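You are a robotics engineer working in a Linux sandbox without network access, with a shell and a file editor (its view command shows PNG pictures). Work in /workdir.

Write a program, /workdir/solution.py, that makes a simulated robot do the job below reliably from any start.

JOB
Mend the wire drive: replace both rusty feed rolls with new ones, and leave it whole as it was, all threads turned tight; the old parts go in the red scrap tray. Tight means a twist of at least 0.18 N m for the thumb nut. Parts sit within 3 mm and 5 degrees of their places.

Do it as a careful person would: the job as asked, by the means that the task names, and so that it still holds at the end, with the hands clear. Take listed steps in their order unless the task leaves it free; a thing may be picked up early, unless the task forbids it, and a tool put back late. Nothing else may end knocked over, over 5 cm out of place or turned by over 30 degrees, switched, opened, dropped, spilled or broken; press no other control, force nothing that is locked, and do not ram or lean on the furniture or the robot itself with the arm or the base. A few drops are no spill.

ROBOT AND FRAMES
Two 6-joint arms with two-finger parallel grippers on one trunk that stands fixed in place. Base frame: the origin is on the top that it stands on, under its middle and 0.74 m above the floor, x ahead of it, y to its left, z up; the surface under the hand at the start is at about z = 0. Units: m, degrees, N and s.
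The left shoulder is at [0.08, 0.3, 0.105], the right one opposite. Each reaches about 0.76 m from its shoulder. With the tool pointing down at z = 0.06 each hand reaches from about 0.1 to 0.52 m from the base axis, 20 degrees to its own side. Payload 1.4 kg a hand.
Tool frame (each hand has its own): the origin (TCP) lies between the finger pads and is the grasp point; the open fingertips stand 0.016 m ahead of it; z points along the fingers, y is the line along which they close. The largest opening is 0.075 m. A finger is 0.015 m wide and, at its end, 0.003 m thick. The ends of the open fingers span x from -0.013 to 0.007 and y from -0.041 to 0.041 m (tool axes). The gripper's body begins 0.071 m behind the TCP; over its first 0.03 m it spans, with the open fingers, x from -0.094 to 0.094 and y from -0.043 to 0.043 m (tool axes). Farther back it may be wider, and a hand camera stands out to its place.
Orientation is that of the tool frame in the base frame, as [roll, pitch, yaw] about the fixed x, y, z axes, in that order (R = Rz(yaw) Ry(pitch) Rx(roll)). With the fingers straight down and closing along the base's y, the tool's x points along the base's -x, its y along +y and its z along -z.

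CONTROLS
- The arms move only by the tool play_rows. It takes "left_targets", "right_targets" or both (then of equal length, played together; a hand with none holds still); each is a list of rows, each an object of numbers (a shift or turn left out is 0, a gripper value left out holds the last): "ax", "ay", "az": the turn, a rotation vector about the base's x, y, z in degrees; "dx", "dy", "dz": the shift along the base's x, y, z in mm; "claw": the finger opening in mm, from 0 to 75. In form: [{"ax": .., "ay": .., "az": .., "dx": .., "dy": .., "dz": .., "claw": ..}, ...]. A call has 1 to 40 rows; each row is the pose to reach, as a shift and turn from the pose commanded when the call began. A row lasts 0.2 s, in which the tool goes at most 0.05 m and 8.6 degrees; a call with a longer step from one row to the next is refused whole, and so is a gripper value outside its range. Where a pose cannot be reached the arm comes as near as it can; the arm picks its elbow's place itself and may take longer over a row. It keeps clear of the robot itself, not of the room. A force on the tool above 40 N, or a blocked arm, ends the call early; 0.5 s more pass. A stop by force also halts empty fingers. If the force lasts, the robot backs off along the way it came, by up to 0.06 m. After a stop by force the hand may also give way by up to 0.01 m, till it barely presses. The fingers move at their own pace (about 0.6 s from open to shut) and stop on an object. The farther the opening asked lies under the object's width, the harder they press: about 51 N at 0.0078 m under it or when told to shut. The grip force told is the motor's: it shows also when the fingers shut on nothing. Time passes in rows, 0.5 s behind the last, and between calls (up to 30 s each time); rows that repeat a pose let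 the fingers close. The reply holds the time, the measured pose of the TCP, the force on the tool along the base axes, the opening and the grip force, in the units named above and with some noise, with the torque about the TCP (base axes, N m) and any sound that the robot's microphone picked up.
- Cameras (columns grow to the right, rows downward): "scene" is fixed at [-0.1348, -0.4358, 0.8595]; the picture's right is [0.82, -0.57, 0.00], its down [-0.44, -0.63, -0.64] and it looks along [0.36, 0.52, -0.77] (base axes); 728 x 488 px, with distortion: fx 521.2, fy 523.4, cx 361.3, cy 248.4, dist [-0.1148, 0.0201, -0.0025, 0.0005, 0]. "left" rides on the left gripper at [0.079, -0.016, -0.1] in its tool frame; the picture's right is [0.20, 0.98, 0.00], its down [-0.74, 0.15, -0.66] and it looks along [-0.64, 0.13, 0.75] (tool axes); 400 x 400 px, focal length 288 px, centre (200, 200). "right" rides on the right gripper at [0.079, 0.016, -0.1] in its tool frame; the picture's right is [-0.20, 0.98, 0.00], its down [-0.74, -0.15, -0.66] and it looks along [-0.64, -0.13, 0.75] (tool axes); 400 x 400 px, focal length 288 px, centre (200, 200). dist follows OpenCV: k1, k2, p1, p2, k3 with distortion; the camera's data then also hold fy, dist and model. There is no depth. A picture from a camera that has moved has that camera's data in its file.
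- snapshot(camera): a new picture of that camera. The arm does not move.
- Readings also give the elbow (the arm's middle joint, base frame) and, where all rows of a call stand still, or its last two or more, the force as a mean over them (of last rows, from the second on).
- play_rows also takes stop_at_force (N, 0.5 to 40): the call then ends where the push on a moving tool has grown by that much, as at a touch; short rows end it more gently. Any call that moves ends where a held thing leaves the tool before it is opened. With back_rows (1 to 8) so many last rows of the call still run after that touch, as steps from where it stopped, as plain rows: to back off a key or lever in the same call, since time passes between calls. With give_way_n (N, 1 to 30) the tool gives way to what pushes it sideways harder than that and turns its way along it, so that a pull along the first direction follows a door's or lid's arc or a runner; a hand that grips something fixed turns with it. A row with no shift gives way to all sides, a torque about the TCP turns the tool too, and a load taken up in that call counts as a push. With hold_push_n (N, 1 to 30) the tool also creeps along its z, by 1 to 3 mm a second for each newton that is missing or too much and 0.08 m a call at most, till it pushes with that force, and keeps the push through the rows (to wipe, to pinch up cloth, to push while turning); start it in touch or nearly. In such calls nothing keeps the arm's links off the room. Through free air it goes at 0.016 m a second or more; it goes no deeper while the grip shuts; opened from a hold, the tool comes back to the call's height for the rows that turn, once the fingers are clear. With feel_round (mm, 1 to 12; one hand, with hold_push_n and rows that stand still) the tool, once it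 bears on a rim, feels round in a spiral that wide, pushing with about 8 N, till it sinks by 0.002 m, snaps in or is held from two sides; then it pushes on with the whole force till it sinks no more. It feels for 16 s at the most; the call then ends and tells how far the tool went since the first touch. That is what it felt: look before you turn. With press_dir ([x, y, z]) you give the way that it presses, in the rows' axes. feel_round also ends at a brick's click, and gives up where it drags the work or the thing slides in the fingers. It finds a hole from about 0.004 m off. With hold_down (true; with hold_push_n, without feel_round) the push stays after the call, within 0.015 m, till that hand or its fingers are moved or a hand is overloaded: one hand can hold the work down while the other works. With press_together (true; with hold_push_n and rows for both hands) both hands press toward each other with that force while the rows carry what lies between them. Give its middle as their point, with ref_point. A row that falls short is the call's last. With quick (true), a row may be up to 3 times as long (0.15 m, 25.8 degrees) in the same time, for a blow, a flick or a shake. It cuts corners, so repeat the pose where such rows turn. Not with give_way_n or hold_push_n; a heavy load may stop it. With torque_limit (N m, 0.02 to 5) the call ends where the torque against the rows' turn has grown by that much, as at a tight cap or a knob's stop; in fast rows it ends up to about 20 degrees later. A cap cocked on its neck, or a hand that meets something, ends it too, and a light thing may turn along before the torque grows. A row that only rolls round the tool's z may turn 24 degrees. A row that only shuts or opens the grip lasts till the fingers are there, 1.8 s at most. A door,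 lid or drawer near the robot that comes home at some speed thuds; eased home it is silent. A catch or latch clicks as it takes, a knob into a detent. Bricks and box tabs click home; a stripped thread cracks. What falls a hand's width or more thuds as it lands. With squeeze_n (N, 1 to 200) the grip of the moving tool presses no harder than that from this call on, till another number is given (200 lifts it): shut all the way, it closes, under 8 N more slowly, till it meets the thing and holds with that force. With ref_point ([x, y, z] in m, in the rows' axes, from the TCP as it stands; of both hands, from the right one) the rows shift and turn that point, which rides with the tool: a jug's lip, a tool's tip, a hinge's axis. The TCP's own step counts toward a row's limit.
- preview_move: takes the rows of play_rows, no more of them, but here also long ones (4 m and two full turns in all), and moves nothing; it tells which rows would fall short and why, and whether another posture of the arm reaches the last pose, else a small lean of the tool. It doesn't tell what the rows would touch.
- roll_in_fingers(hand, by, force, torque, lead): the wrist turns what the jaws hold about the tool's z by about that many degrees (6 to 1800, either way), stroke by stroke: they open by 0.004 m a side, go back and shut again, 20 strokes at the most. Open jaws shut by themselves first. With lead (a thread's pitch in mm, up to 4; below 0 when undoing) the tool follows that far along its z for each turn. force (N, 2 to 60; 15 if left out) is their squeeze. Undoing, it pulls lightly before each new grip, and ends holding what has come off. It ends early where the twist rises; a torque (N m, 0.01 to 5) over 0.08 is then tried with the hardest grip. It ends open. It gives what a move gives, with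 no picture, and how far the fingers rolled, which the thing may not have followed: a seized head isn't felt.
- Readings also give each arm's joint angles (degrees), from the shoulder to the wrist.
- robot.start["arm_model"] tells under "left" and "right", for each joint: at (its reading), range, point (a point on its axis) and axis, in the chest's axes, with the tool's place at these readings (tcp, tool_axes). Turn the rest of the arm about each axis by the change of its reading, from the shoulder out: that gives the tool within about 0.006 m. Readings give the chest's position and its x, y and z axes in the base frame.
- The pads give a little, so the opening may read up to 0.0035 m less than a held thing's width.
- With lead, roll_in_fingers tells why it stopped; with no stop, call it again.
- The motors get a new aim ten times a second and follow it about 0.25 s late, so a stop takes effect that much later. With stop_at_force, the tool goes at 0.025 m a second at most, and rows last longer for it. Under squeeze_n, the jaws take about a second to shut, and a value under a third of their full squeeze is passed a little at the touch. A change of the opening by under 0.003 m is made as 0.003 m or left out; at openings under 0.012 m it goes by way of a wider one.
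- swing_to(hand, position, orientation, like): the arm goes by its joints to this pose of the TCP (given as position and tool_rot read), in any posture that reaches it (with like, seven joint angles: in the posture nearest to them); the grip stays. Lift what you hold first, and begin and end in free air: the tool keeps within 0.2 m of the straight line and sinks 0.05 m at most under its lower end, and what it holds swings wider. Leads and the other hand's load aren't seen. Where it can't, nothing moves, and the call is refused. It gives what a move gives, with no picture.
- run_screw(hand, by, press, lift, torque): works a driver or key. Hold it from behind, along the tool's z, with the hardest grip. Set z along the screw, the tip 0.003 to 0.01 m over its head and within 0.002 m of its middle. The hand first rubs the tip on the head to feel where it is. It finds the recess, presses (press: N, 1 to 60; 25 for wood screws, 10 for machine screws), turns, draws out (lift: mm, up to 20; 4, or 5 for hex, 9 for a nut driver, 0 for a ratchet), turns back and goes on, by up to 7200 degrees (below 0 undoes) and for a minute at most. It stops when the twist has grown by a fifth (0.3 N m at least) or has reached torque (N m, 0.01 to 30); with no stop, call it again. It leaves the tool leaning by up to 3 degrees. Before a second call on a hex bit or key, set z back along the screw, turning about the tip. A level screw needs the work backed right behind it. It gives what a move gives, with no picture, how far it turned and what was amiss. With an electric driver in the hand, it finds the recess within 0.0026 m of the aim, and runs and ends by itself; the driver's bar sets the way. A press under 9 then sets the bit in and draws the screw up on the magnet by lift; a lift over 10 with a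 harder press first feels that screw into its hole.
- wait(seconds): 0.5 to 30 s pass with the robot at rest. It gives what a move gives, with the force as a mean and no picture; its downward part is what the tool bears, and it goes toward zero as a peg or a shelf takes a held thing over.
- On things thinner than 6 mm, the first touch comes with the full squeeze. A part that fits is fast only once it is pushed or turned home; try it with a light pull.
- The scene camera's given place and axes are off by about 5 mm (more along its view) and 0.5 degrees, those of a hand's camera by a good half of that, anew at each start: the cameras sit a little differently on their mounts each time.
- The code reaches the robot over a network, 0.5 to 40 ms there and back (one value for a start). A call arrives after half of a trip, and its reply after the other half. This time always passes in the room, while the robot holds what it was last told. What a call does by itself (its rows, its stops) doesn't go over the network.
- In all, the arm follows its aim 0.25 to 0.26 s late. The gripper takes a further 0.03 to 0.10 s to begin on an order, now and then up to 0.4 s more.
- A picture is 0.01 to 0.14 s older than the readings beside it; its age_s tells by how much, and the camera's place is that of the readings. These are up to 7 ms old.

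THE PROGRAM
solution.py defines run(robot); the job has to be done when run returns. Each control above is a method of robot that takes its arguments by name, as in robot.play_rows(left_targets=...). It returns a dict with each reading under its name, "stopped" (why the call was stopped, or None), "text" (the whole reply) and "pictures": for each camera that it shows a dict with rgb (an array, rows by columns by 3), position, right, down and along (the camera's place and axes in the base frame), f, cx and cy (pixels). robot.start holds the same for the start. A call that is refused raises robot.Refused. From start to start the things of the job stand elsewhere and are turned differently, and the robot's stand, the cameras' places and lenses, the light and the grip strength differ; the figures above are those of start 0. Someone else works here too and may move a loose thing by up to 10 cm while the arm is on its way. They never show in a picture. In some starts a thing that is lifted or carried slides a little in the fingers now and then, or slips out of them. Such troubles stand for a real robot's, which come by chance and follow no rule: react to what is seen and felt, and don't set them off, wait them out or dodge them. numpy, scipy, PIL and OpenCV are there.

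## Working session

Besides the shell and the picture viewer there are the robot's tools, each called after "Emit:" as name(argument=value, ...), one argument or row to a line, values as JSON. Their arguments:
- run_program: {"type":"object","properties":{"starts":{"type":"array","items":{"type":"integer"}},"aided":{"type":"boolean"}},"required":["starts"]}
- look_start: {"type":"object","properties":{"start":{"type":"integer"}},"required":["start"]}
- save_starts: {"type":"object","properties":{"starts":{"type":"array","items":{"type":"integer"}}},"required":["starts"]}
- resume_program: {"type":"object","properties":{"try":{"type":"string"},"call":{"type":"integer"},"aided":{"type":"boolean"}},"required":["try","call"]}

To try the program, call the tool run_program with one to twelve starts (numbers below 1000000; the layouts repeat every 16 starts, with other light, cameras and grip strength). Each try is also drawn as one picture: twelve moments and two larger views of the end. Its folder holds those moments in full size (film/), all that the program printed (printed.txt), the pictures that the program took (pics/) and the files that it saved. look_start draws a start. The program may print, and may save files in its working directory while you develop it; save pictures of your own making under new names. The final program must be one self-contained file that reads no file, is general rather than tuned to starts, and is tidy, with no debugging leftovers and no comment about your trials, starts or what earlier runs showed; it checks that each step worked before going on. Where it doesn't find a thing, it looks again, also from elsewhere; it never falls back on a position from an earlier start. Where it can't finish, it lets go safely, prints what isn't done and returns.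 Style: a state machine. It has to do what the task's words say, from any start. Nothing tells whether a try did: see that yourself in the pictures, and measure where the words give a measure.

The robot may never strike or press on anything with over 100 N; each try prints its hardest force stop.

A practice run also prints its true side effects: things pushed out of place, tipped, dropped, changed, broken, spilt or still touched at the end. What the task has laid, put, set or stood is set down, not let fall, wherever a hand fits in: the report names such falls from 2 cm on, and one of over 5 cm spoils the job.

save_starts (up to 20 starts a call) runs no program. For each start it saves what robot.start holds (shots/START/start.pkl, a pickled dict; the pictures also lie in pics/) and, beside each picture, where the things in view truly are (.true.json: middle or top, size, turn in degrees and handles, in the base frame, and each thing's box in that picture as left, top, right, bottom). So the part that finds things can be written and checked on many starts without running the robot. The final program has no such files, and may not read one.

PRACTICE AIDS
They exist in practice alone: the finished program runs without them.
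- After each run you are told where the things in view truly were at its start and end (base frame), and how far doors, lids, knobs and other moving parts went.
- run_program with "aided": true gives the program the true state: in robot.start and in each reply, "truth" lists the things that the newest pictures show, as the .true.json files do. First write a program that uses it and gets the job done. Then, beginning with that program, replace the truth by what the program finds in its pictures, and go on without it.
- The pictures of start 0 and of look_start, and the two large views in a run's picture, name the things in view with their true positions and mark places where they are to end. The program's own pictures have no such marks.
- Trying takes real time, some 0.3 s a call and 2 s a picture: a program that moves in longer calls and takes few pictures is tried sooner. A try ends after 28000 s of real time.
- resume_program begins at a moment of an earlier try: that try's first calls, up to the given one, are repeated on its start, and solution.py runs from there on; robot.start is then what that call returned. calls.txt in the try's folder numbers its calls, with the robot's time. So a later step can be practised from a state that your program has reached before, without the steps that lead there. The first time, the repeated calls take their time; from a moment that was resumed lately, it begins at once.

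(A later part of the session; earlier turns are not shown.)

Emit:
run_program(
  starts=[320,321,322,323,324,325,326,327,328,329,330,331],
)

```text
start 320: the program ran to its end; ended at 984 s after 658 calls; force stops 0; side effects: none; picture: runs/059_start320/film.png
truly, at the start (base frame, m): new feed roll middle [0.147, -0.223, 0.006], turned -41.0 degrees; new feed roll middle [0.163, -0.049, 0.006], turned 6.0 degrees; thumb nut middle [0.254, 0.033, 0.111], turned -90.0 degrees; thumb nut middle [0.254, -0.033, 0.111], turned -90.0 degrees; roll guard middle [0.238, 0.0, 0.111], turned -90.0 degrees; rusty feed roll middle [0.254, 0.033, 0.096], turned -90.0 degrees; rusty feed roll middle [0.254, -0.033, 0.096], turned -90.0 degrees; red scrap tray middle [0.32, 0.3, 0.015], turned -90.0 degrees; peg board middle [0.25, -0.27, 0.01], turned -90.0 degrees; leaflet middle [0.625, 0.11, 0.133], turned -100.0 degrees
truly, at the end (base frame, m): new feed roll middle [0.254, -0.033, 0.096], turned 37.0 degrees; new feed roll middle [0.254, 0.033, 0.096], turned -81.0 degrees; thumb nut middle [0.254, 0.033, 0.11], turned 30.0 degrees; thumb nut middle [0.254, -0.033, 0.11], turned 40.0 degrees; roll guard middle [0.238, 0.0, 0.111], turned -90.0 degrees; rusty feed roll middle [0.319, 0.271, 0.01], turned 30.0 degrees; rusty feed roll middle [0.319, 0.331, 0.01], turned -20.0 degrees; scrap top [0.32, 0.3, 0.004], turned -90.0 degrees; red scrap tray middle [0.32, 0.3, 0.015], turned -90.0 degrees; peg board middle [0.25, -0.27, 0.01], turned -90.0 degrees
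done: rusty rolls in the tray, 2 of 2
done: new rolls on their shafts, 2 of 2
done: thumb nuts tight, 2 of 2
done: guard clicked home, 1 of 1

start 321: the program ran to its end; ended at 1000 s after 658 calls; force stops 0; side effects: none; picture: runs/059_start321/film.png
truly, at the start (base frame, m): new feed roll middle [0.433, -0.29, 0.006], turned 124.0 degrees; new feed roll middle [0.286, -0.463, 0.006], turned -33.0 degrees; roll guard middle [0.288, -0.05, 0.111], turned -90.0 degrees; scrap top [0.37, 0.25, 0.004], turned -90.0 degrees; red scrap tray middle [0.37, 0.25, 0.015], turned -90.0 degrees; peg board middle [0.3, -0.32, 0.01], turned -90.0 degrees; leaflet middle [0.67, -0.036, 0.133], turned -96.0 degrees
truly, at the end (base frame, m): roll guard middle [0.288, -0.05, 0.111], turned -90.0 degrees; rusty feed roll middle [0.368, 0.28, 0.01], turned -61.0 degrees; rusty feed roll middle [0.37, 0.218, 0.01], turned -68.0 degrees; scrap top [0.37, 0.25, 0.004], turned -90.0 degrees; peg board middle [0.3, -0.32, 0.01], turned -90.0 degrees; red scrap tray middle [0.37, 0.25, 0.015], turned -90.0 degrees
ROLL_ON: stopped in row 8 (right hand): the held thing left the tool; the commanded pose is now the measured one
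done: rusty rolls in the tray, 2 of 2
done: new rolls on their shafts, 2 of 2
done: thumb nuts tight, 2 of 2
done: guard clicked home, 1 of 1

start 322: the program ran to its end; ended at 1210 s after 782 calls; force stops 0; side effects: none; picture: runs/059_start322/film.png
truly, at the start (base frame, m): new feed roll middle [0.278, -0.081, 0.013], turned -5.0 degrees; new feed roll middle [0.101, 0.072, 0.006], turned 56.0 degrees; roll guard middle [0.188, 0.05, 0.111], turned -90.0 degrees; rusty feed roll middle [0.204, 0.083, 0.096], turned -90.0 degrees; rusty feed roll middle [0.204, 0.017, 0.096], turned -90.0 degrees; scrap top [0.27, 0.35, 0.004], turned -90.0 degrees; red scrap tray middle [0.27, 0.35, 0.015], turned -90.0 degrees; peg board middle [0.278, -0.174, 0.01], turned -67.0 degrees; leaflet middle [0.554, 0.157, 0.133], turned -88.0 degrees
truly, at the end (base frame, m): new feed roll middle [0.204, 0.017, 0.096], turned -167.0 degrees; new feed roll middle [0.204, 0.083, 0.096], turned -20.0 degrees; roll guard middle [0.188, 0.05, 0.111], turned -90.0 degrees; rusty feed roll middle [0.27, 0.379, 0.01], turned 60.0 degrees; rusty feed roll middle [0.267, 0.32, 0.01], turned 20.0 degrees; scrap top [0.27, 0.35, 0.004], turned -90.0 degrees; red scrap tray middle [0.27, 0.35, 0.015], turned -90.0 degrees; peg board middle [0.28, -0.173, 0.01], turned -68.0 degrees
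ROLL_ON: the right hand fell short on its way
done: rusty rolls in the tray, 2 of 2
done: new rolls on their shafts, 2 of 2
done: thumb nuts tight, 2 of 2
done: guard clicked home, 1 of 1

start 323: the program ran to its end; ended at 965 s after 653 calls; force stops 0; side effects: none; picture: runs/059_start323/film.png
truly, at the start (base frame, m): new feed roll middle [0.427, -0.239, 0.006], turned 134.0 degrees; new feed roll middle [0.227, -0.132, 0.006], turned -162.0 degrees; roll guard middle [0.288, 0.0, 0.111], turned -90.0 degrees; rusty feed roll middle [0.304, -0.033, 0.096], turned -90.0 degrees; scrap top [0.37, 0.3, 0.004], turned -90.0 degrees; red scrap tray middle [0.37, 0.3, 0.015], turned -90.0 degrees; peg board middle [0.3, -0.27, 0.01], turned -90.0 degrees; leaflet middle [0.628, 0.013, 0.133], turned -105.0 degrees
truly, at the end (base frame, m): new feed roll middle [0.304, -0.033, 0.096], turned 0.0 degrees; roll guard middle [0.288, 0.0, 0.111], turned -90.0 degrees; rusty feed roll middle [0.37, 0.271, 0.01], turned -13.0 degrees; rusty feed roll middle [0.369, 0.33, 0.01], turned 39.0 degrees; scrap top [0.37, 0.3, 0.004], turned -90.0 degrees; red scrap tray middle [0.37, 0.3, 0.015], turned -90.0 degrees; peg board middle [0.3, -0.27, 0.01], turned -90.0 degrees
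done: rusty rolls in the tray, 2 of 2
done: new rolls on their shafts, 2 of 2
done: thumb nuts tight, 2 of 2
done: guard clicked home, 1 of 1

start 324: the program ran to its end; ended at 979 s after 667 calls; force stops 0; side effects: none; picture: runs/059_start324/film.png
truly, at the start (base frame, m): new feed roll middle [0.213, -0.101, 0.006], turned 35.0 degrees; new feed roll middle [0.172, -0.007, 0.006], turned 85.0 degrees; roll guard middle [0.238, 0.05, 0.111], turned -90.0 degrees; scrap top [0.32, 0.35, 0.004], turned -90.0 degrees; red scrap tray middle [0.32, 0.35, 0.015], turned -90.0 degrees; peg board middle [0.25, -0.22, 0.01], turned -90.0 degrees; leaflet middle [0.55, -0.02, 0.133], turned -99.0 degrees
truly, at the end (base frame, m): roll guard middle [0.238, 0.05, 0.111], turned -90.0 degrees; rusty feed roll middle [0.32, 0.384, 0.01], turned 69.0 degrees; rusty feed roll middle [0.319, 0.319, 0.01], turned -19.0 degrees; scrap top [0.32, 0.35, 0.004], turned -90.0 degrees; red scrap tray middle [0.32, 0.35, 0.015], turned -90.0 degrees; peg board middle [0.25, -0.22, 0.01], turned -90.0 degrees
done: rusty rolls in the tray, 2 of 2
done: new rolls on their shafts, 2 of 2
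done: thumb nuts tight, 2 of 2
done: guard clicked home, 1 of 1

start 325: the program ran to its end; ended at 1321 s after 801 calls; force stops 0; side effects: none; picture: runs/059_start325/film.png
truly, at the start (base frame, m): new feed roll middle [0.274, -0.376, 0.006], turned -124.0 degrees; new feed roll middle [0.457, -0.363, 0.014], turned -132.0 degrees; thumb nut middle [0.304, -0.067, 0.111], turned -90.0 degrees; thumb nut middle [0.304, -0.133, 0.111], turned -90.0 degrees; roll guard middle [0.288, -0.1, 0.111], turned -90.0 degrees; rusty feed roll middle [0.304, -0.067, 0.096], turned -90.0 degrees; rusty feed roll middle [0.304, -0.133, 0.096], turned -90.0 degrees; scrap top [0.37, 0.2, 0.004], turned -90.0 degrees; peg board middle [0.409, -0.344, 0.01], turned -83.0 degrees; red scrap tray middle [0.37, 0.2, 0.015], turned -90.0 degrees; leaflet middle [0.609, 0.008, 0.133], turned -72.0 degrees
truly, at the end (base frame, m): new feed roll middle [0.304, -0.067, 0.096], turned -36.0 degrees; new feed roll middle [0.304, -0.133, 0.096], turned -129.0 degrees; thumb nut middle [0.304, -0.133, 0.11], turned 31.0 degrees; thumb nut middle [0.304, -0.067, 0.11], turned 28.0 degrees; roll guard middle [0.288, -0.1, 0.111], turned -90.0 degrees; rusty feed roll middle [0.369, 0.231, 0.01], turned -70.0 degrees; rusty feed roll middle [0.367, 0.172, 0.01], turned -67.0 degrees; scrap top [0.37, 0.2, 0.004], turned -90.0 degrees; peg board middle [0.409, -0.344, 0.01], turned -83.0 degrees; red scrap tray middle [0.37, 0.2, 0.015], turned -90.0 degrees
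ROLL_ON: stopped in row 6 (right hand): the held thing left the tool; the commanded pose is now the measured one
ROLL_ON: the new roll can't be made out beside its seat
done: rusty rolls in the tray, 2 of 2
done: new rolls on their shafts, 2 of 2
done: thumb nuts tight, 2 of 2
done: guard clicked home, 1 of 1

start 326: the program ran to its end; ended at 1028 s after 659 calls; force stops 0; side effects: none; picture: runs/059_start326/film.png
truly, at the start (base frame, m): new feed roll middle [0.21, -0.126, 0.006], turned -48.0 degrees; new feed roll middle [0.46, -0.191, 0.006], turned -32.0 degrees; roll guard middle [0.288, -0.1, 0.111], turned -90.0 degrees; scrap top [0.37, 0.2, 0.004], turned -90.0 degrees; red scrap tray middle [0.37, 0.2, 0.015], turned -90.0 degrees; peg board middle [0.3, -0.37, 0.01], turned -90.0 degrees; leaflet middle [0.671, -0.204, 0.133], turned -86.0 degrees
truly, at the end (base frame, m): roll guard middle [0.288, -0.1, 0.111], turned -90.0 degrees; rusty feed roll middle [0.369, 0.231, 0.01], turned -63.0 degrees; rusty feed roll middle [0.369, 0.173, 0.01], turned -78.0 degrees; scrap top [0.37, 0.2, 0.004], turned -90.0 degrees; peg board middle [0.3, -0.37, 0.01], turned -90.0 degrees; red scrap tray middle [0.37, 0.2, 0.015], turned -90.0 degrees
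ROLL_ON: the new roll is not where it was
GUARD_ON: stopped in row 8 (right hand): the held thing left the tool; the commanded pose is now the measured one
done: rusty rolls in the tray, 2 of 2
done: new rolls on their shafts, 2 of 2
done: thumb nuts tight, 2 of 2
done: guard clicked home, 1 of 1

start 327: the program ran to its end; ended at 1056 s after 675 calls; force stops 0; side effects: none; picture: runs/059_start327/film.png
truly, at the start (base frame, m): new feed roll middle [0.236, -0.023, 0.006], turned 72.0 degrees; new feed roll middle [0.114, -0.113, 0.006], turned 166.0 degrees; roll guard middle [0.288, 0.1, 0.111], turned -90.0 degrees; scrap top [0.37, 0.4, 0.004], turned -90.0 degrees; red scrap tray middle [0.37, 0.4, 0.015], turned -90.0 degrees; peg board middle [0.3, -0.17, 0.01], turned -90.0 degrees; leaflet middle [0.622, 0.18, 0.133], turned -76.0 degrees
truly, at the end (base frame, m): new feed roll middle [0.304, 0.133, 0.096], turned 80.0 degrees; roll guard middle [0.288, 0.1, 0.111], turned -90.0 degrees; rusty feed roll middle [0.378, 0.425, 0.01], turned 49.0 degrees; rusty feed roll middle [0.369, 0.37, 0.01], turned 33.0 degrees; scrap top [0.37, 0.4, 0.004], turned -90.0 degrees; red scrap tray middle [0.37, 0.4, 0.015], turned -90.0 degrees; peg board middle [0.3, -0.17, 0.01], turned -90.0 degrees
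done: rusty rolls in the tray, 2 of 2
done: new rolls on their shafts, 2 of 2
done: thumb nuts tight, 2 of 2
done: guard clicked home, 1 of 1

start 328: the program ran to its end; ended at 1220 s after 758 calls; force stops 0; side effects: none; picture: runs/059_start328/film.png
truly, at the start (base frame, m): new feed roll middle [0.297, -0.144, 0.006], turned -52.0 degrees; new feed roll middle [0.086, -0.119, 0.006], turned 172.0 degrees; roll guard middle [0.188, 0.0, 0.111], turned -90.0 degrees; scrap top [0.27, 0.3, 0.004], turned -90.0 degrees; red scrap tray middle [0.27, 0.3, 0.015], turned -90.0 degrees; peg board middle [0.2, -0.27, 0.01], turned -90.0 degrees; leaflet middle [0.552, 0.015, 0.133], turned -94.0 degrees
truly, at the end (base frame, m): roll guard middle [0.188, 0.0, 0.111], turned -90.0 degrees; rusty feed roll middle [0.28, 0.338, 0.01], turned 47.0 degrees; rusty feed roll middle [0.27, 0.272, 0.01], turned 35.0 degrees; scrap top [0.27, 0.3, 0.004], turned -90.0 degrees; red scrap tray middle [0.27, 0.3, 0.015], turned -90.0 degrees; peg board middle [0.2, -0.27, 0.01], turned -90.0 degrees
GUARD_OFF: stopped in row 25 (right hand): the held thing left the tool; the commanded pose is now the measured one
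ROLL_ON: the new roll is not where it was
ROLL_ON: there is less room round the new roll than it seemed
ROLL_ON: the right hand fell short on its way
done: rusty rolls in the tray, 2 of 2
done: new rolls on their shafts, 2 of 2
done: thumb nuts tight, 2 of 2
done: guard clicked home, 1 of 1

start 329: the program ran to its end; ended at 1207 s after 832 calls; force stops 0; side effects: none; picture: runs/059_start329/film.png
truly, at the start (base frame, m): new feed roll middle [0.363, -0.272, 0.006], turned 119.0 degrees; new feed roll middle [0.242, -0.208, 0.018], turned 42.0 degrees; roll guard middle [0.288, -0.05, 0.111], turned -90.0 degrees; scrap top [0.37, 0.25, 0.004], turned -90.0 degrees; red scrap tray middle [0.37, 0.25, 0.015], turned -90.0 degrees; peg board middle [0.189, -0.23, 0.01], turned -124.0 degrees; leaflet middle [0.642, -0.156, 0.133], turned -87.0 degrees
truly, at the end (base frame, m): roll guard middle [0.288, -0.05, 0.111], turned -90.0 degrees; rusty feed roll middle [0.37, 0.28, 0.01], turned -50.0 degrees; rusty feed roll middle [0.369, 0.221, 0.01], turned 34.0 degrees; scrap top [0.37, 0.25, 0.004], turned -90.0 degrees; red scrap tray middle [0.37, 0.25, 0.015], turned -90.0 degrees; peg board middle [0.185, -0.235, 0.01], turned -125.0 degrees
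GUARD_ON: stopped in row 9 (right hand): the held thing left the tool; the commanded pose is now the measured one
GUARD_ON: the guard does not go down on its seat
done: rusty rolls in the tray, 2 of 2
done: new rolls on their shafts, 2 of 2
done: thumb nuts tight, 2 of 2
done: guard clicked home, 1 of 1

start 330: the program ran to its end; ended at 1089 s after 743 calls; force stops 0; side effects: none; picture: runs/059_start330/film.png
truly, at the start (base frame, m): new feed roll middle [0.183, -0.173, 0.006], turned -104.0 degrees; new feed roll middle [0.427, -0.313, 0.006], turned 27.0 degrees; roll guard middle [0.288, -0.1, 0.111], turned -90.0 degrees; scrap top [0.37, 0.2, 0.004], turned -90.0 degrees; red scrap tray middle [0.37, 0.2, 0.015], turned -90.0 degrees; peg board middle [0.3, -0.37, 0.01], turned -90.0 degrees; leaflet middle [0.617, -0.047, 0.133], turned -93.0 degrees
truly, at the end (base frame, m): roll guard middle [0.288, -0.1, 0.111], turned -90.0 degrees; rusty feed roll middle [0.376, 0.229, 0.01], turned -61.0 degrees; rusty feed roll middle [0.368, 0.169, 0.01], turned -47.0 degrees; scrap top [0.37, 0.198, 0.004], turned -90.0 degrees; peg board middle [0.3, -0.37, 0.01], turned -90.0 degrees; red scrap tray middle [0.37, 0.198, 0.015], turned -90.0 degrees
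SCRAP_ROLL: the scrap tray is not where it was
SCRAP_ROLL: the scrap tray is not where it was
done: rusty rolls in the tray, 2 of 2
done: new rolls on their shafts, 2 of 2
done: thumb nuts tight, 2 of 2
done: guard clicked home, 1 of 1

start 331: the program ran to its end; ended at 1028 s after 663 calls; force stops 0; side effects: none; picture: runs/059_start331/film.png
truly, at the start (base frame, m): new feed roll middle [0.114, -0.105, 0.006], turned 7.0 degrees; new feed roll middle [0.336, 0.03, 0.006], turned -165.0 degrees; roll guard middle [0.188, 0.1, 0.111], turned -90.0 degrees; scrap top [0.27, 0.4, 0.004], turned -90.0 degrees; red scrap tray middle [0.27, 0.4, 0.015], turned -90.0 degrees; peg board middle [0.2, -0.17, 0.01], turned -90.0 degrees; leaflet middle [0.54, 0.025, 0.133], turned -82.0 degrees
truly, at the end (base frame, m): roll guard middle [0.188, 0.1, 0.111], turned -90.0 degrees; rusty feed roll middle [0.271, 0.433, 0.01], turned -10.0 degrees; rusty feed roll middle [0.267, 0.369, 0.01], turned 30.0 degrees; scrap top [0.27, 0.4, 0.004], turned -90.0 degrees; red scrap tray middle [0.27, 0.4, 0.015], turned -90.0 degrees; peg board middle [0.2, -0.17, 0.01], turned -90.0 degrees
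done: rusty rolls in the tray, 2 of 2
done: new rolls on their shafts, 2 of 2
done: thumb nuts tight, 2 of 2
done: guard clicked home, 1 of 1
```

View /workdir/runs/059_start330/film.png

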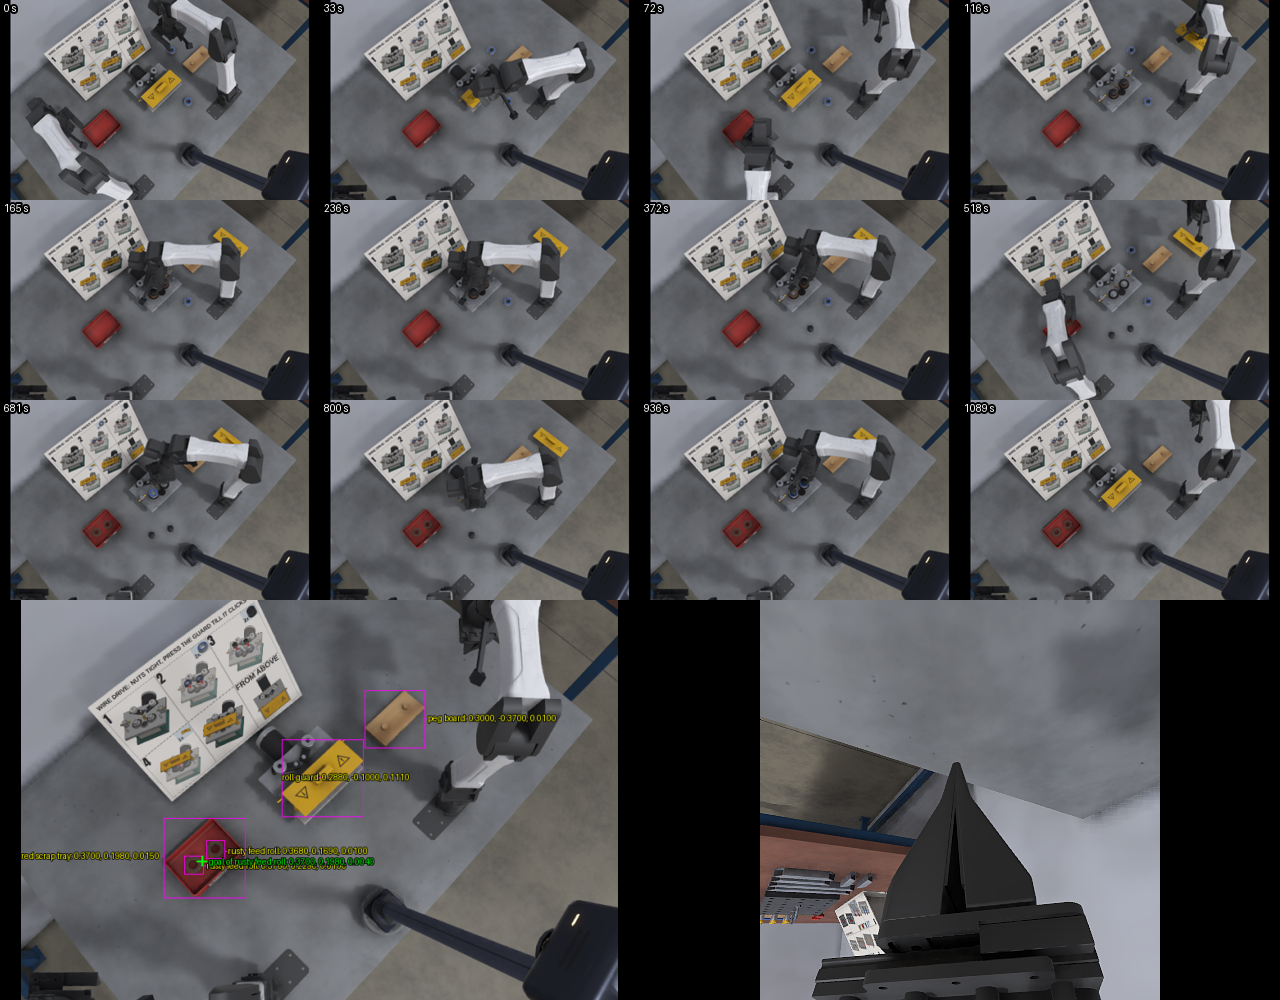

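View /workdir/runs/059_start329/film.png

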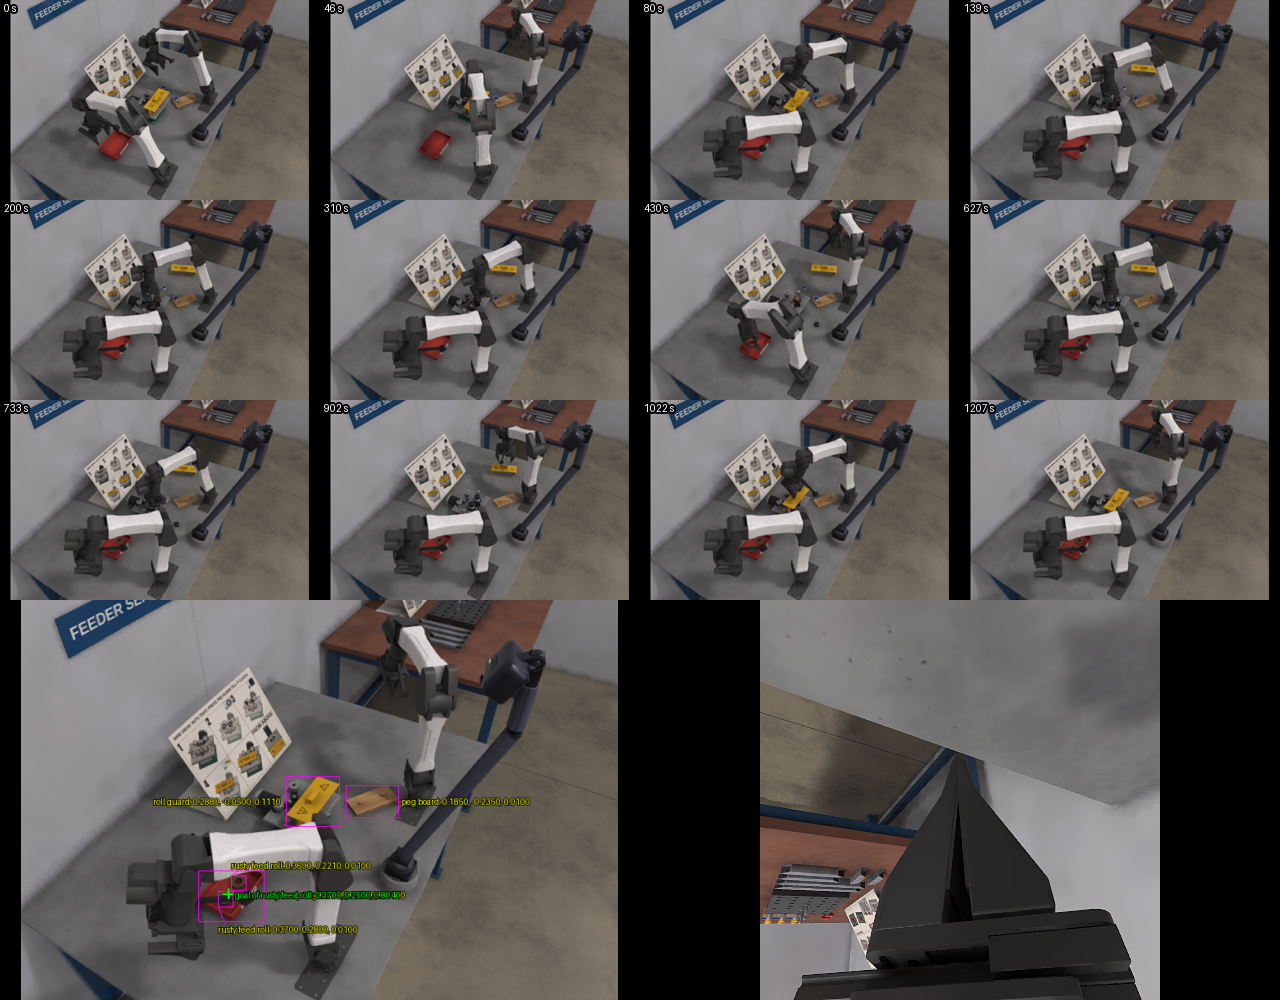

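View /workdir/runs/059_start328/film.png

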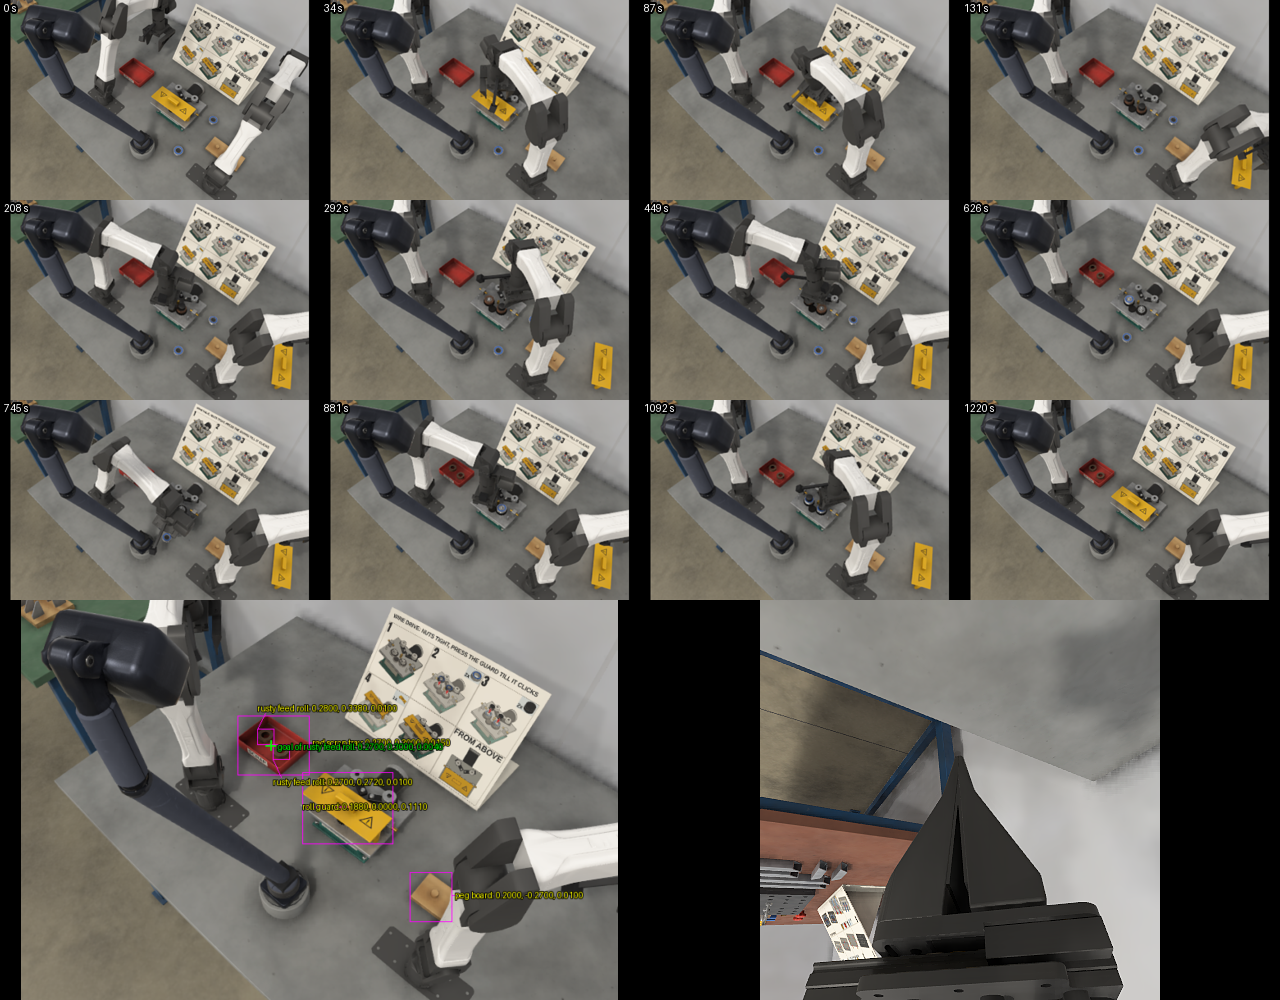

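```bash
cd /workdir; ls runs/059_start330; ls runs/059_start330/pics | wc -l; ls runs/059_start330/pics | head -5; cat runs/059_start330/printed.txt; head -5 runs/059_start330/calls.txt; cat dev/pic.py dev/seq.py
```

```text
calls.txt
film
film.png
pics
printed.txt
solution.py
198
000_left.json
000_left.png
000_right.json
000_right.png
000_scene.json
SCRAP_ROLL: the scrap tray is not where it was
SCRAP_ROLL: the scrap tray is not where it was
done: rusty rolls in the tray, 2 of 2
done: new rolls on their shafts, 2 of 2
done: thumb nuts tight, 2 of 2
done: guard clicked home, 1 of 1
1 4.5 s play_rows
2 6.1 s play_rows
3 10.3 s play_rows
4 11.8 s play_rows
5 11.8 s snapshot
"""pic.py RUN cols size n[:tag] ...  -> dev/m.png ; pictures by call number, with the model's outline if a tag is given"""
exec(open('/workdir/dev/lib.py').read())
import json
def files(run):
    d=glob.glob(f'/workdir/runs/{run}*')[0] if not os.path.isdir(f'/workdir/runs/{run}') else f'/workdir/runs/{run}'
    ns=[int(l.split()[0]) for l in open(d+'/calls.txt') if 'snapshot' in l]
    fs=[f for f in sorted(glob.glob(d+'/pics/*.png'),key=lambda f:int(os.path.basename(f).split('_')[0])) if not os.path.basename(f).startswith('000')]
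    return d,dict(zip(ns[-len(fs):],fs))
def load(f):
    j=json.load(open(f[:-4]+'.json')); j['rgb']=cv2.imread(f)[...,::-1]
    for k in ('f','cx','cy'):
        if k not in j: print(j.keys())
    return Picture(j)
KIND={k.name:k for k in (GUARD,OLD_ROLL,NEW_ROLL,NUT,TRAY,BOARD)}
if __name__=='__main__':
    d,fs=files(sys.argv[1]); cols,size=int(sys.argv[2]),int(sys.argv[3]); kept=pickle.load(open(d+'/kept.pkl','rb')); ims=[]
    for a in sys.argv[4:]:
        n,_,tag=a.partition(':'); n=min(fs,key=lambda k:abs(k-int(n))); tag,_,zoom=tag.partition(':'); pic=load(fs[n]); s=2 if not zoom else 4
        im=(255*(bgr(pic,s)/255.)**0.7).astype(np.uint8)
        for k in [k for k in kept if k['n']==n and tag and k['tag'].replace(' ','_').startswith(tag)]:
            mask_gripper(pic,k['mount'],k['width'])
            solids=DRIVE if k['tag']=='drive' else KIND[k['held'] if k['tag']=='grip' else k['tag']].solids
            im=overlay(pic,solids,k['T'],s=s)
        if zoom: im=im[400:1200,400:1200].copy()
        f=size/max(im.shape[:2]); im=cv2.resize(im,None,fx=f,fy=f,interpolation=cv2.INTER_AREA); t=np.zeros((size,size,3),np.uint8); t[:im.shape[0],:im.shape[1]]=im[:size,:size]
        cv2.putText(t,a,(4,16),0,0.55,(0,255,0),2); ims.append(t)
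    while len(ims)%cols: ims.append(np.zeros_like(ims[0]))
    cv2.imwrite('/workdir/dev/m.png',np.vstack([np.hstack(ims[i:i+cols]) for i in range(0,len(ims),cols)]))
"""seq.py RUN cols size i j ... -> dev/m.png ; pictures by index"""
import cv2,numpy as np,glob,os,sys
d='/workdir/runs/%s/'%sys.argv[1]; cols,size=int(sys.argv[2]),int(sys.argv[3])
calls=[l.split() for l in open(d+'calls.txt') if 'snapshot' in l]
fs=[f for f in sorted(glob.glob(d+'pics/*.png'),key=lambda f:int(os.path.basename(f).split('_')[0])) if not os.path.basename(f).startswith('000')]
if len(sys.argv)==4: print(' '.join('%d:%s:%s%s'%(i,c[0],c[1][:-2],f[-9:-4].strip('_0123456789')[0]) for i,(c,f) in enumerate(zip(calls,fs)))); sys.exit()
ims=[]
for i in map(int,sys.argv[4:]):
    im=cv2.resize(cv2.imread(fs[i]),(size,size),interpolation=cv2.INTER_AREA); im=(255*(im/255.)**0.7).astype(np.uint8); cv2.putText(im,'%d #%s'%(i,calls[i][0]),(4,16),0,0.55,(0,255,0),2); ims.append(im)
while len(ims)%cols: ims.append(np.zeros_like(ims[0]))
cv2.imwrite('/workdir/dev/m.png',np.vstack([np.hstack(ims[i:i+cols]) for i in range(0,len(ims),cols)]))
```

```bash
cd /workdir; python3 dev/seq.py 059_start330 4 300 | tr ' ' '\n' | awk -F: '$3>380 && $3<620' | tr '\n' ' '; cat dev/off.py | head -40
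```

```text
5:16:45l 6:18:50l 7:20:56l 25:218:387r 26:227:394r 27:230:407l 28:238:414l 29:246:423l 30:248:429l 31:257:436l 32:259:443l 33:263:447l 34:269:454l 35:271:460l 36:275:465l 37:277:473l 38:290:483l 39:292:491l 40:300:497l 41:306:504l 42:308:509l 43:320:519l 44:323:534r 45:328:538r 46:335:545r 47:337:551r 48:340:554r 49:356:568r 50:360:572r 51:363:584l 52:367:588l 53:373:592l 54:381:601l 55:385:605l 56:387:614l import pickle,sys,glob,time,os
for f in sorted(glob.glob('/workdir/src/[0-9]*.py'))+['/workdir/dev/dbg.py']: exec(compile(open(f).read(),f,'exec'))
class Fake:
    n=0; truth=[]
SPY[0]=Fake()
def note(*a): print(*a)
def ck(path): return Upk(open('/workdir/runs/'+path,'rb')).load()[2]
```

```bash
cd /workdir; cat src/20_vision.py
```

```text
# ---------------------------------------------------------------------------
# Pictures, and fitting solids to them
# ---------------------------------------------------------------------------

class Picture:
    """A camera picture.  Its colours are reckoned against the grey of the bench."""

    def __init__(self, data):
        self.rgb = np.asarray(data["rgb"], np.float32)
        self.size = self.rgb.shape[1::-1]
        self.focal = np.array([data["f"], data.get("fy", data["f"])], float)
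        self.centre = np.array([data["cx"], data["cy"]], float) - 0.5
        self.dist = np.asarray(data.get("dist", np.zeros(5)), float)
        self.given = pose(data["position"], np.c_[data["right"], data["down"], data["along"]])
        self.free = np.ones(self.rgb.shape[:2], bool)
        self.balance()

    def balance(self):
        logs = np.log(cv2.GaussianBlur(self.rgb, (0, 0), 0.8) + 8)
        tint = np.dstack([logs[..., 0] - logs[..., 1], logs[..., :2].mean(2) - logs[..., 2]])
        bright = logs.mean(2)
        greyish = self.free & (np.abs(tint).max(2) < 0.3) & (bright > np.log(60))
        if greyish.sum() < 500:
            grey = np.full(3, np.log(125.0))
        else:
            grey = np.median(logs[greyish], axis=0)
        self.look = self.channels(logs - grey)
        self.shade = self.channels(cv2.GaussianBlur(self.rgb, (0, 0), 0.6) / np.exp(grey))
        self.odds_cache = {}

    @staticmethod
    def channels(c):
        return np.stack([c.mean(-1), c[..., 0] - c[..., 1], c[..., :2].mean(-1) - c[..., 2]],
                        -1).astype(np.float32)

    def project(self, points):
        """Pixels of points that are given in the camera's frame."""
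        xy = points[..., :2] / np.maximum(points[..., 2:], 1e-3)
        if self.dist.any():
            k1, k2, p1, p2, k3 = self.dist
            x, y = xy[..., 0], xy[..., 1]
            r2 = np.minimum(x * x + y * y, 2.0)
            k = 1 + r2 * (k1 + r2 * (k2 + r2 * k3))
            xy = np.stack([x * k + 2 * p1 * x * y + p2 * (r2 + 2 * x * x),
                           y * k + p1 * (r2 + 2 * y * y) + 2 * p2 * x * y], -1)
        return xy * self.focal + self.centre

    def rays(self, pixels):
        xy = (np.asarray(pixels, float).reshape(-1, 2) - self.centre) / self.focal
        if self.dist.any():
            xy = cv2.undistortPoints(xy[:, None], np.eye(3), self.dist)[:, 0]
        return np.c_[xy, np.ones(len(xy))]

    def read(self, image, pixels, outside=0.0):
        at = np.asarray(pixels, np.float32).reshape(-1, np.shape(pixels)[-2], 2)
        values = cv2.remap(image, at, None, cv2.INTER_LINEAR, borderValue=(outside,) * 4)
        return values.reshape(np.shape(pixels)[:-1] + image.shape[2:])

    def shows(self, pixels):
        return self.read(self.free.astype(np.float32), pixels) > 0.99

    def share(self, material):
        """For each pixel, how surely it has that material's colour (0 to 1)."""
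        bright, red, yellow = np.moveaxis(self.look, -1, 0)
        chroma = np.hypot(red, yellow)

        def over(value, limit, soft):
            return 0.5 + 0.5 * np.tanh((value - limit) / soft)

        if material in TINTS:
            least, hue, stray = TINTS[material]
            off_hue = np.abs(wrap(np.degrees(np.arctan2(yellow, red)) - hue))
            return over(chroma, least, least / 4) * over(-off_hue, -stray, stray / 3)
        if material == BLACK:
            return over(-bright, 0.55, 0.2) * over(-chroma, -0.22, 0.08)
        return over(bright, -0.55, 0.2) * over(-chroma, -0.25, 0.08)

    def odds(self, material, blur):
        """A blurred map of how much each pixel speaks for the material."""
        material = GREY if material == STEEL else material
        if (material, blur) not in self.odds_cache:
            share = self.share(material)
            usual = np.clip(share[self.free].mean(), 0.1, 0.7)
            odds = np.where(self.free, share - usual, 0).astype(np.float32)
            self.odds_cache[material, blur] = cv2.GaussianBlur(odds, (0, 0), blur)
        return self.odds_cache[material, blur]


def twist_map(T):
    """Carries a small motion from a frame into the frame in which that frame has pose T."""
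    A = np.zeros((6, 6))
    A[:3, :3] = A[3:, 3:] = T[:3, :3]
    A[:3, 3:] = np.cross(T[:3, 3], T[:3, :3].T).T
    return A


def spread(shift_mm, turn_degrees, at=None):
    """The covariance of a pose, from its deviations along and about the axes of the frame at."""
    sigma = np.r_[np.ones(3) * shift_mm * MM, np.ones(3) * np.radians(turn_degrees)]
    A = np.eye(6) if at is None else twist_map(at)
    return A @ np.diag(sigma ** 2) @ A.T


def colour_probes(picture, solids, T, hiding):
    """For each material: points of the model that should show it (weight > 0) or not (< 0)."""
    own = placed(solids, T)
    corners = np.vstack([s.outline(np.zeros(3), 0.01)[0] for s in own])
    pixels = picture.project(corners[corners[:, 2] > 0.02])
    if not len(pixels):
        return []
    margin = 0.15 * np.ptp(np.clip(pixels, 0, picture.size), axis=0).max() + 2
    low = np.maximum(pixels.min(0) - margin, -60)
    high = np.minimum(pixels.max(0) + margin, np.array(picture.size) + 60)
    if (high - low < 4).any():
        return []
    step = np.sqrt(np.prod(high - low) / 5000)
    grid = np.stack(np.meshgrid(*(np.arange(a, b, step) for a, b in zip(low, high))), -1)
    rays = picture.rays(grid)
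    depth, index, _ = cast(own + list(hiding), np.zeros(3), rays)
    inside = (index >= 0) & (index < len(own))
    if not inside.any():
        return []
    distance, nearest = ndimage.distance_transform_edt(~inside.reshape(grid.shape[:2]), return_indices=True)
    depth = depth.reshape(grid.shape[:2])[tuple(nearest)].ravel()
    around = np.flatnonzero((index < 0) & (distance.ravel() * step < margin))
    random = np.random.default_rng(0)
    probes = []
    for material in {s.material for s in solids if s.weight > 0}:
        on = np.flatnonzero(np.isin(index, [i for i, s in enumerate(solids) if s.material == material]))
        if len(on) < 4:
            continue
        groups = [(on, 1.0)] + ([(around, -0.7)] if material != STEEL and len(around) else [])
        for group, sign in groups:
            group = random.permutation(group)[:150]
            probes.append((material, apply(inv(T), rays[group] * depth[group, None]), sign * np.sqrt(len(on))))
    return probes


def search_pose(picture, solids, T, cov, hiding, seed):
    """A coarse pose in the camera's frame: the one near T whose surfaces meet the right colours."""
    random = np.random.default_rng(seed)
    root = np.linalg.cholesky(cov)
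    mean, scatter = np.zeros(6), 1.2 * np.eye(6)
    for blurs in ((6, 5, 4), (3, 2, 1.5, 1.5)):
        probes = colour_probes(picture, solids, T @ small(root @ mean), hiding)
        for blur in blurs if probes else ():
            draws = mean + random.standard_normal((700, 6)) @ scatter.T
            motions = draws @ root.T
            axes, origins = T[:3, :3] @ turn(motions[:, 3:]), apply(T, motions[:, :3])
            score = np.zeros(len(draws))
            for material, points, weight in probes:
                pixels = picture.project(points @ axes.transpose(0, 2, 1) + origins[:, None])
                score += weight * picture.read(picture.odds(material, blur), pixels).mean(1)
            score = score / sum(abs(p[2]) for p in probes) - 0.001 * (draws ** 2).sum(1)
            best = draws[np.argsort(-score)[:35]]
            mean = best.mean(0)
            scatter = np.linalg.cholesky(1.5 * np.cov(best.T) + 0.1 * scatter @ scatter.T)
    return T @ small(root @ mean)


class Edges:
    """Model points on visible edges, each with the places across it where the picture has one."""

    def __init__(self, picture, points, normals, change, weight, reach):
        self.points, self.normals, self.weight = points, normals, weight
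        self.alike = ~change.any(1)
        self.pixels = picture.project(points)
        self.offsets = np.arange(-reach - 1.0, reach + 1.01, 0.5)
        line = self.pixels[:, None] + self.offsets[:, None] * normals[:, None]
        sideways = normals[:, None, ::-1] * [1, -1]
        profile = sum(picture.read(picture.shade, line + k * sideways) for k in (-1, 0, 1)) / 3
        slope = profile[:, 4:] - profile[:, :-4]
        known = np.abs(change).sum(1) > 0
        strength = np.where(known[:, None], np.einsum("nsc,nc->ns", slope, unit(change)),
                            np.abs(slope[..., 0]))
        shown = picture.shows(line)
        strength = np.where(shown[:, 4:] & shown[:, :-4], strength, np.nan)
        before, at, after = strength[:, :-2], strength[:, 1:-1], strength[:, 2:]
        peak = (at > before) & (at >= after) & (at > 0.04)
        between = np.where(peak, 0.5 * (before - after) / np.where(peak, before - 2 * at + after, 1), 0)
        self.found = self.offsets[3:-3] + 0.5 * between
        usual = np.where(known, np.clip(0.25 * np.linalg.norm(change, axis=1), 0.08, 0.2), 0.1)
        self.vote = np.where(peak, at ** 2 / (at ** 2 + usual[:, None] ** 2), 0)
        self.vote *= np.where(peak, at / np.where(peak, at, 1e-6).max(1, keepdims=True), 0) ** 0.5

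    def match(self, picture, points, sigma):
        """How far the found edges lie from the points (pixels), and how surely they are theirs."""
        moved = ((picture.project(points) - self.pixels) * self.normals).sum(1)
        miss = self.found - moved[:, None]
        vote = self.vote * np.exp(-0.5 * (miss / sigma) ** 2)
        total = vote.sum(1)
        return (vote * miss).sum(1) / np.maximum(total, 1e-9), total / (total + 0.15)

    def slopes(self, picture, points):
        """How each point moves across its edge with a small motion in the camera's frame."""
        n = self.normals * picture.focal / points[:, 2:]
        along = np.c_[n, -(n * points[:, :2]).sum(1) / points[:, 2]]
        return np.c_[along, np.cross(points, along)]


def shade_of(look):
    bright, red, yellow = np.moveaxis(look, -1, 0)
    green = bright - (red - yellow + red / 2) / 3
    logs = np.stack([green + red, green, green + red / 2 - yellow], -1)
    return Picture.channels(np.exp(logs)) * [0.7, 1, 1]


def find_edges(picture, solids, hiding, reach):
    """The visible edges of solids that are given in the camera's frame."""
    scene = list(solids) + list(hiding)
    parts = []
    for i, solid in enumerate(solids):
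        if solid.weight > 0:
            step = 4.0 * max(solid.frame[2, 3], 0.08) / picture.focal[0]
            points, tangents, edge = solid.outline(np.zeros(3), step)
            parts.append((points, tangents, np.full(len(points), i), edge))
    points, tangents, owner, edge = (np.concatenate(p) for p in zip(*parts))
    pixels = picture.project(points)
    along = picture.project(points + 1e-4 * tangents) - pixels
    lengthwise = np.linalg.norm(along, axis=1) * points[:, 2] / (1e-4 * picture.focal[0])
    normals = unit(along)[:, ::-1] * [1, -1]
    keep = np.flatnonzero((points[:, 2] > 0.03) & picture.shows(pixels) & (lengthwise > 0.2))
    points, owner, pixels, normals = points[keep], owner[keep], pixels[keep], normals[keep]
    if len(points) < 8:
        return None
    materials = np.array([s.material for s in scene] + [GREY])
    weights = np.array([s.weight for s in scene] + [1.0])
    sides = [cast(scene, np.zeros(3), picture.rays(pixels + k * normals)) for k in (-1.3, 1.3)]
    (_, first, first_face), (_, second, second_face) = sides
    in_view = cast(scene, np.zeros(3), points / points[:, 2:])[0] > points[:, 2] - 0.6 * MM
    visible = (in_view & ((first == owner) | (second == owner))
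               & ((first != second) | (first_face != second_face)))
    change = shade_of(LOOKS[materials[second]]) - shade_of(LOOKS[materials[first]])
    change[np.linalg.norm(change, axis=1) < 0.15] = 0
    change[np.isin(materials[first], list(TINTS)) & np.isin(materials[second], list(TINTS))] *= [0, 0.5, 0.5]
    alike = ~change.any(1)
    weight = weights[owner] * np.where(alike, 0.4, 1.0)
    use = visible & ~(alike & (materials[owner] == BLACK))
    if use.sum() < 8:
        return None
    edges = Edges(picture, points[use], normals[use], change[use], weight[use], reach)
    edges.owner = owner[use]
    return edges


class Fit:
    """A pose in the camera's frame, with what the picture tells of it (info) and how well it agrees."""

    def __init__(self, T, info=None, agreement=0.0, count=0):
        self.T, self.agreement, self.count = T, agreement, count
        self.info = np.zeros((6, 6)) if info is None else info


def settle(picture, edges, T, guess, cov, sigmas):
    """Moves T till the model's edges lie on the picture's; cov is that of the guess, in its frame."""
    prior = np.linalg.inv(cov)
    own = apply(inv(T), edges.points)
    for sigma in sigmas:
        points = apply(T, own)
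        miss, sure = edges.match(picture, points, sigma)
        J = edges.slopes(picture, points) @ twist_map(T)
        weighted = J * (sure * edges.weight)[:, None] / (1.0 + 0.5 * sigma) ** 2
        info = weighted.T @ J
        step = np.linalg.solve(info + prior, weighted.T @ miss - prior @ unsmall(inv(guess) @ T))
        T = T @ small(step)
    sure = edges.match(picture, apply(T, own), 1.0)[1]
    told = edges.weight * ~edges.alike
    return Fit(T, info, float(sure @ told / max(told.sum(), 1e-9)), float(sure @ told))


def fit_pose(picture, solids, guess, cov, hiding=(), searches=1):
    """Fits the solids to the picture.  guess is their pose in the camera's frame."""
    fits = []
    for attempt in range(searches + 1):
        fit = Fit(search_pose(picture, solids, guess, cov, hiding, attempt) if attempt else guess)
        for reach, sigmas in ((10, (5, 4, 3, 2.5)), (6, (2.5, 2, 1.5, 1.2)), (4, (1.2, 1, 0.8, 0.8))):
            edges = find_edges(picture, placed(solids, fit.T), hiding, reach)
            if edges is None:
                fit = Fit(fit.T)
                break
            fit = settle(picture, edges, fit.T, guess, cov, sigmas)
        fits.append(fit)
        if attempt and max(f.agreement for f in fits) > 0.72:
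            break
    return max(fits, key=lambda f: f.agreement * np.sqrt(f.count))


def fit_among(picture, camera, solids, T, cov, others, searches=1):
    """Fits solids that are thought to lie at T in the base frame; the others may hide them."""
    hiding = [s for s in placed(others, inv(camera), 0.0)
              if np.linalg.norm(s.frame[:2, 3]) - s.frame[2, 3] < 1.5 * np.linalg.norm(s.size)]
    FITS[:] = [(solids, inv(camera) @ T, cov, hiding, searches)]  # DBG
    return fit_pose(picture, solids, inv(camera) @ T, cov, hiding, searches)


def patches(picture, camera, kind, height):
    """Patches of the kind's colour and about its size, as poses on a level plane, the largest first.

    Seen at a slant, the guard's patch is stretched by its legs and by any error in the camera's tilt.
    """
    shown = (picture.share(kind.colour) > 0.5) & picture.free
    labels, count = ndimage.label(ndimage.binary_dilation(shown, iterations=2))
    longest = np.ptp(kind.hull[:, :2], axis=0).max()
    found = []
    for label, window in enumerate(ndimage.find_objects(labels), 1):
        rows, columns = np.nonzero((labels[window] == label) & shown[window])
        if len(rows) < 10:
            continue
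        rays = picture.rays(np.c_[columns + window[1].start, rows + window[0].start]) @ camera[:3, :3].T
        if (unit(rays)[:, 2] > -0.15).any():
            continue
        depth = (height - camera[2, 3]) / rays[:, 2]
        points = camera[:3, 3] + rays * depth[:, None]
        area = np.sum((depth / picture.focal[0]) ** 2 / -rays[:, 2])
        middle, sides, angle = cv2.minAreaRect(points[:, :2].astype(np.float32))
        stretch = max(sides) / (1.25 * longest + 0.02)
        if stretch > 1:
            middle = np.median(points[:, :2], axis=0)
        if (max(sides) > 0.45 * longest and stretch < (2 if kind is GUARD else 1) and area > 0.05 * longest ** 2
                and on_bench(middle)):
            found.append((area, pose([*middle, height - kind.top], turn_z(angle + 90 * (sides[0] > sides[1])))))
    return [T for _, T in sorted(found, key=lambda f: -f[0])]
```

```bash
cd /workdir; python3 dev/seq.py 059_start330 5 300 27 30 31 32 33 34 35 36 37 38 39 40 41 42 43
```

```text
(no output)
```

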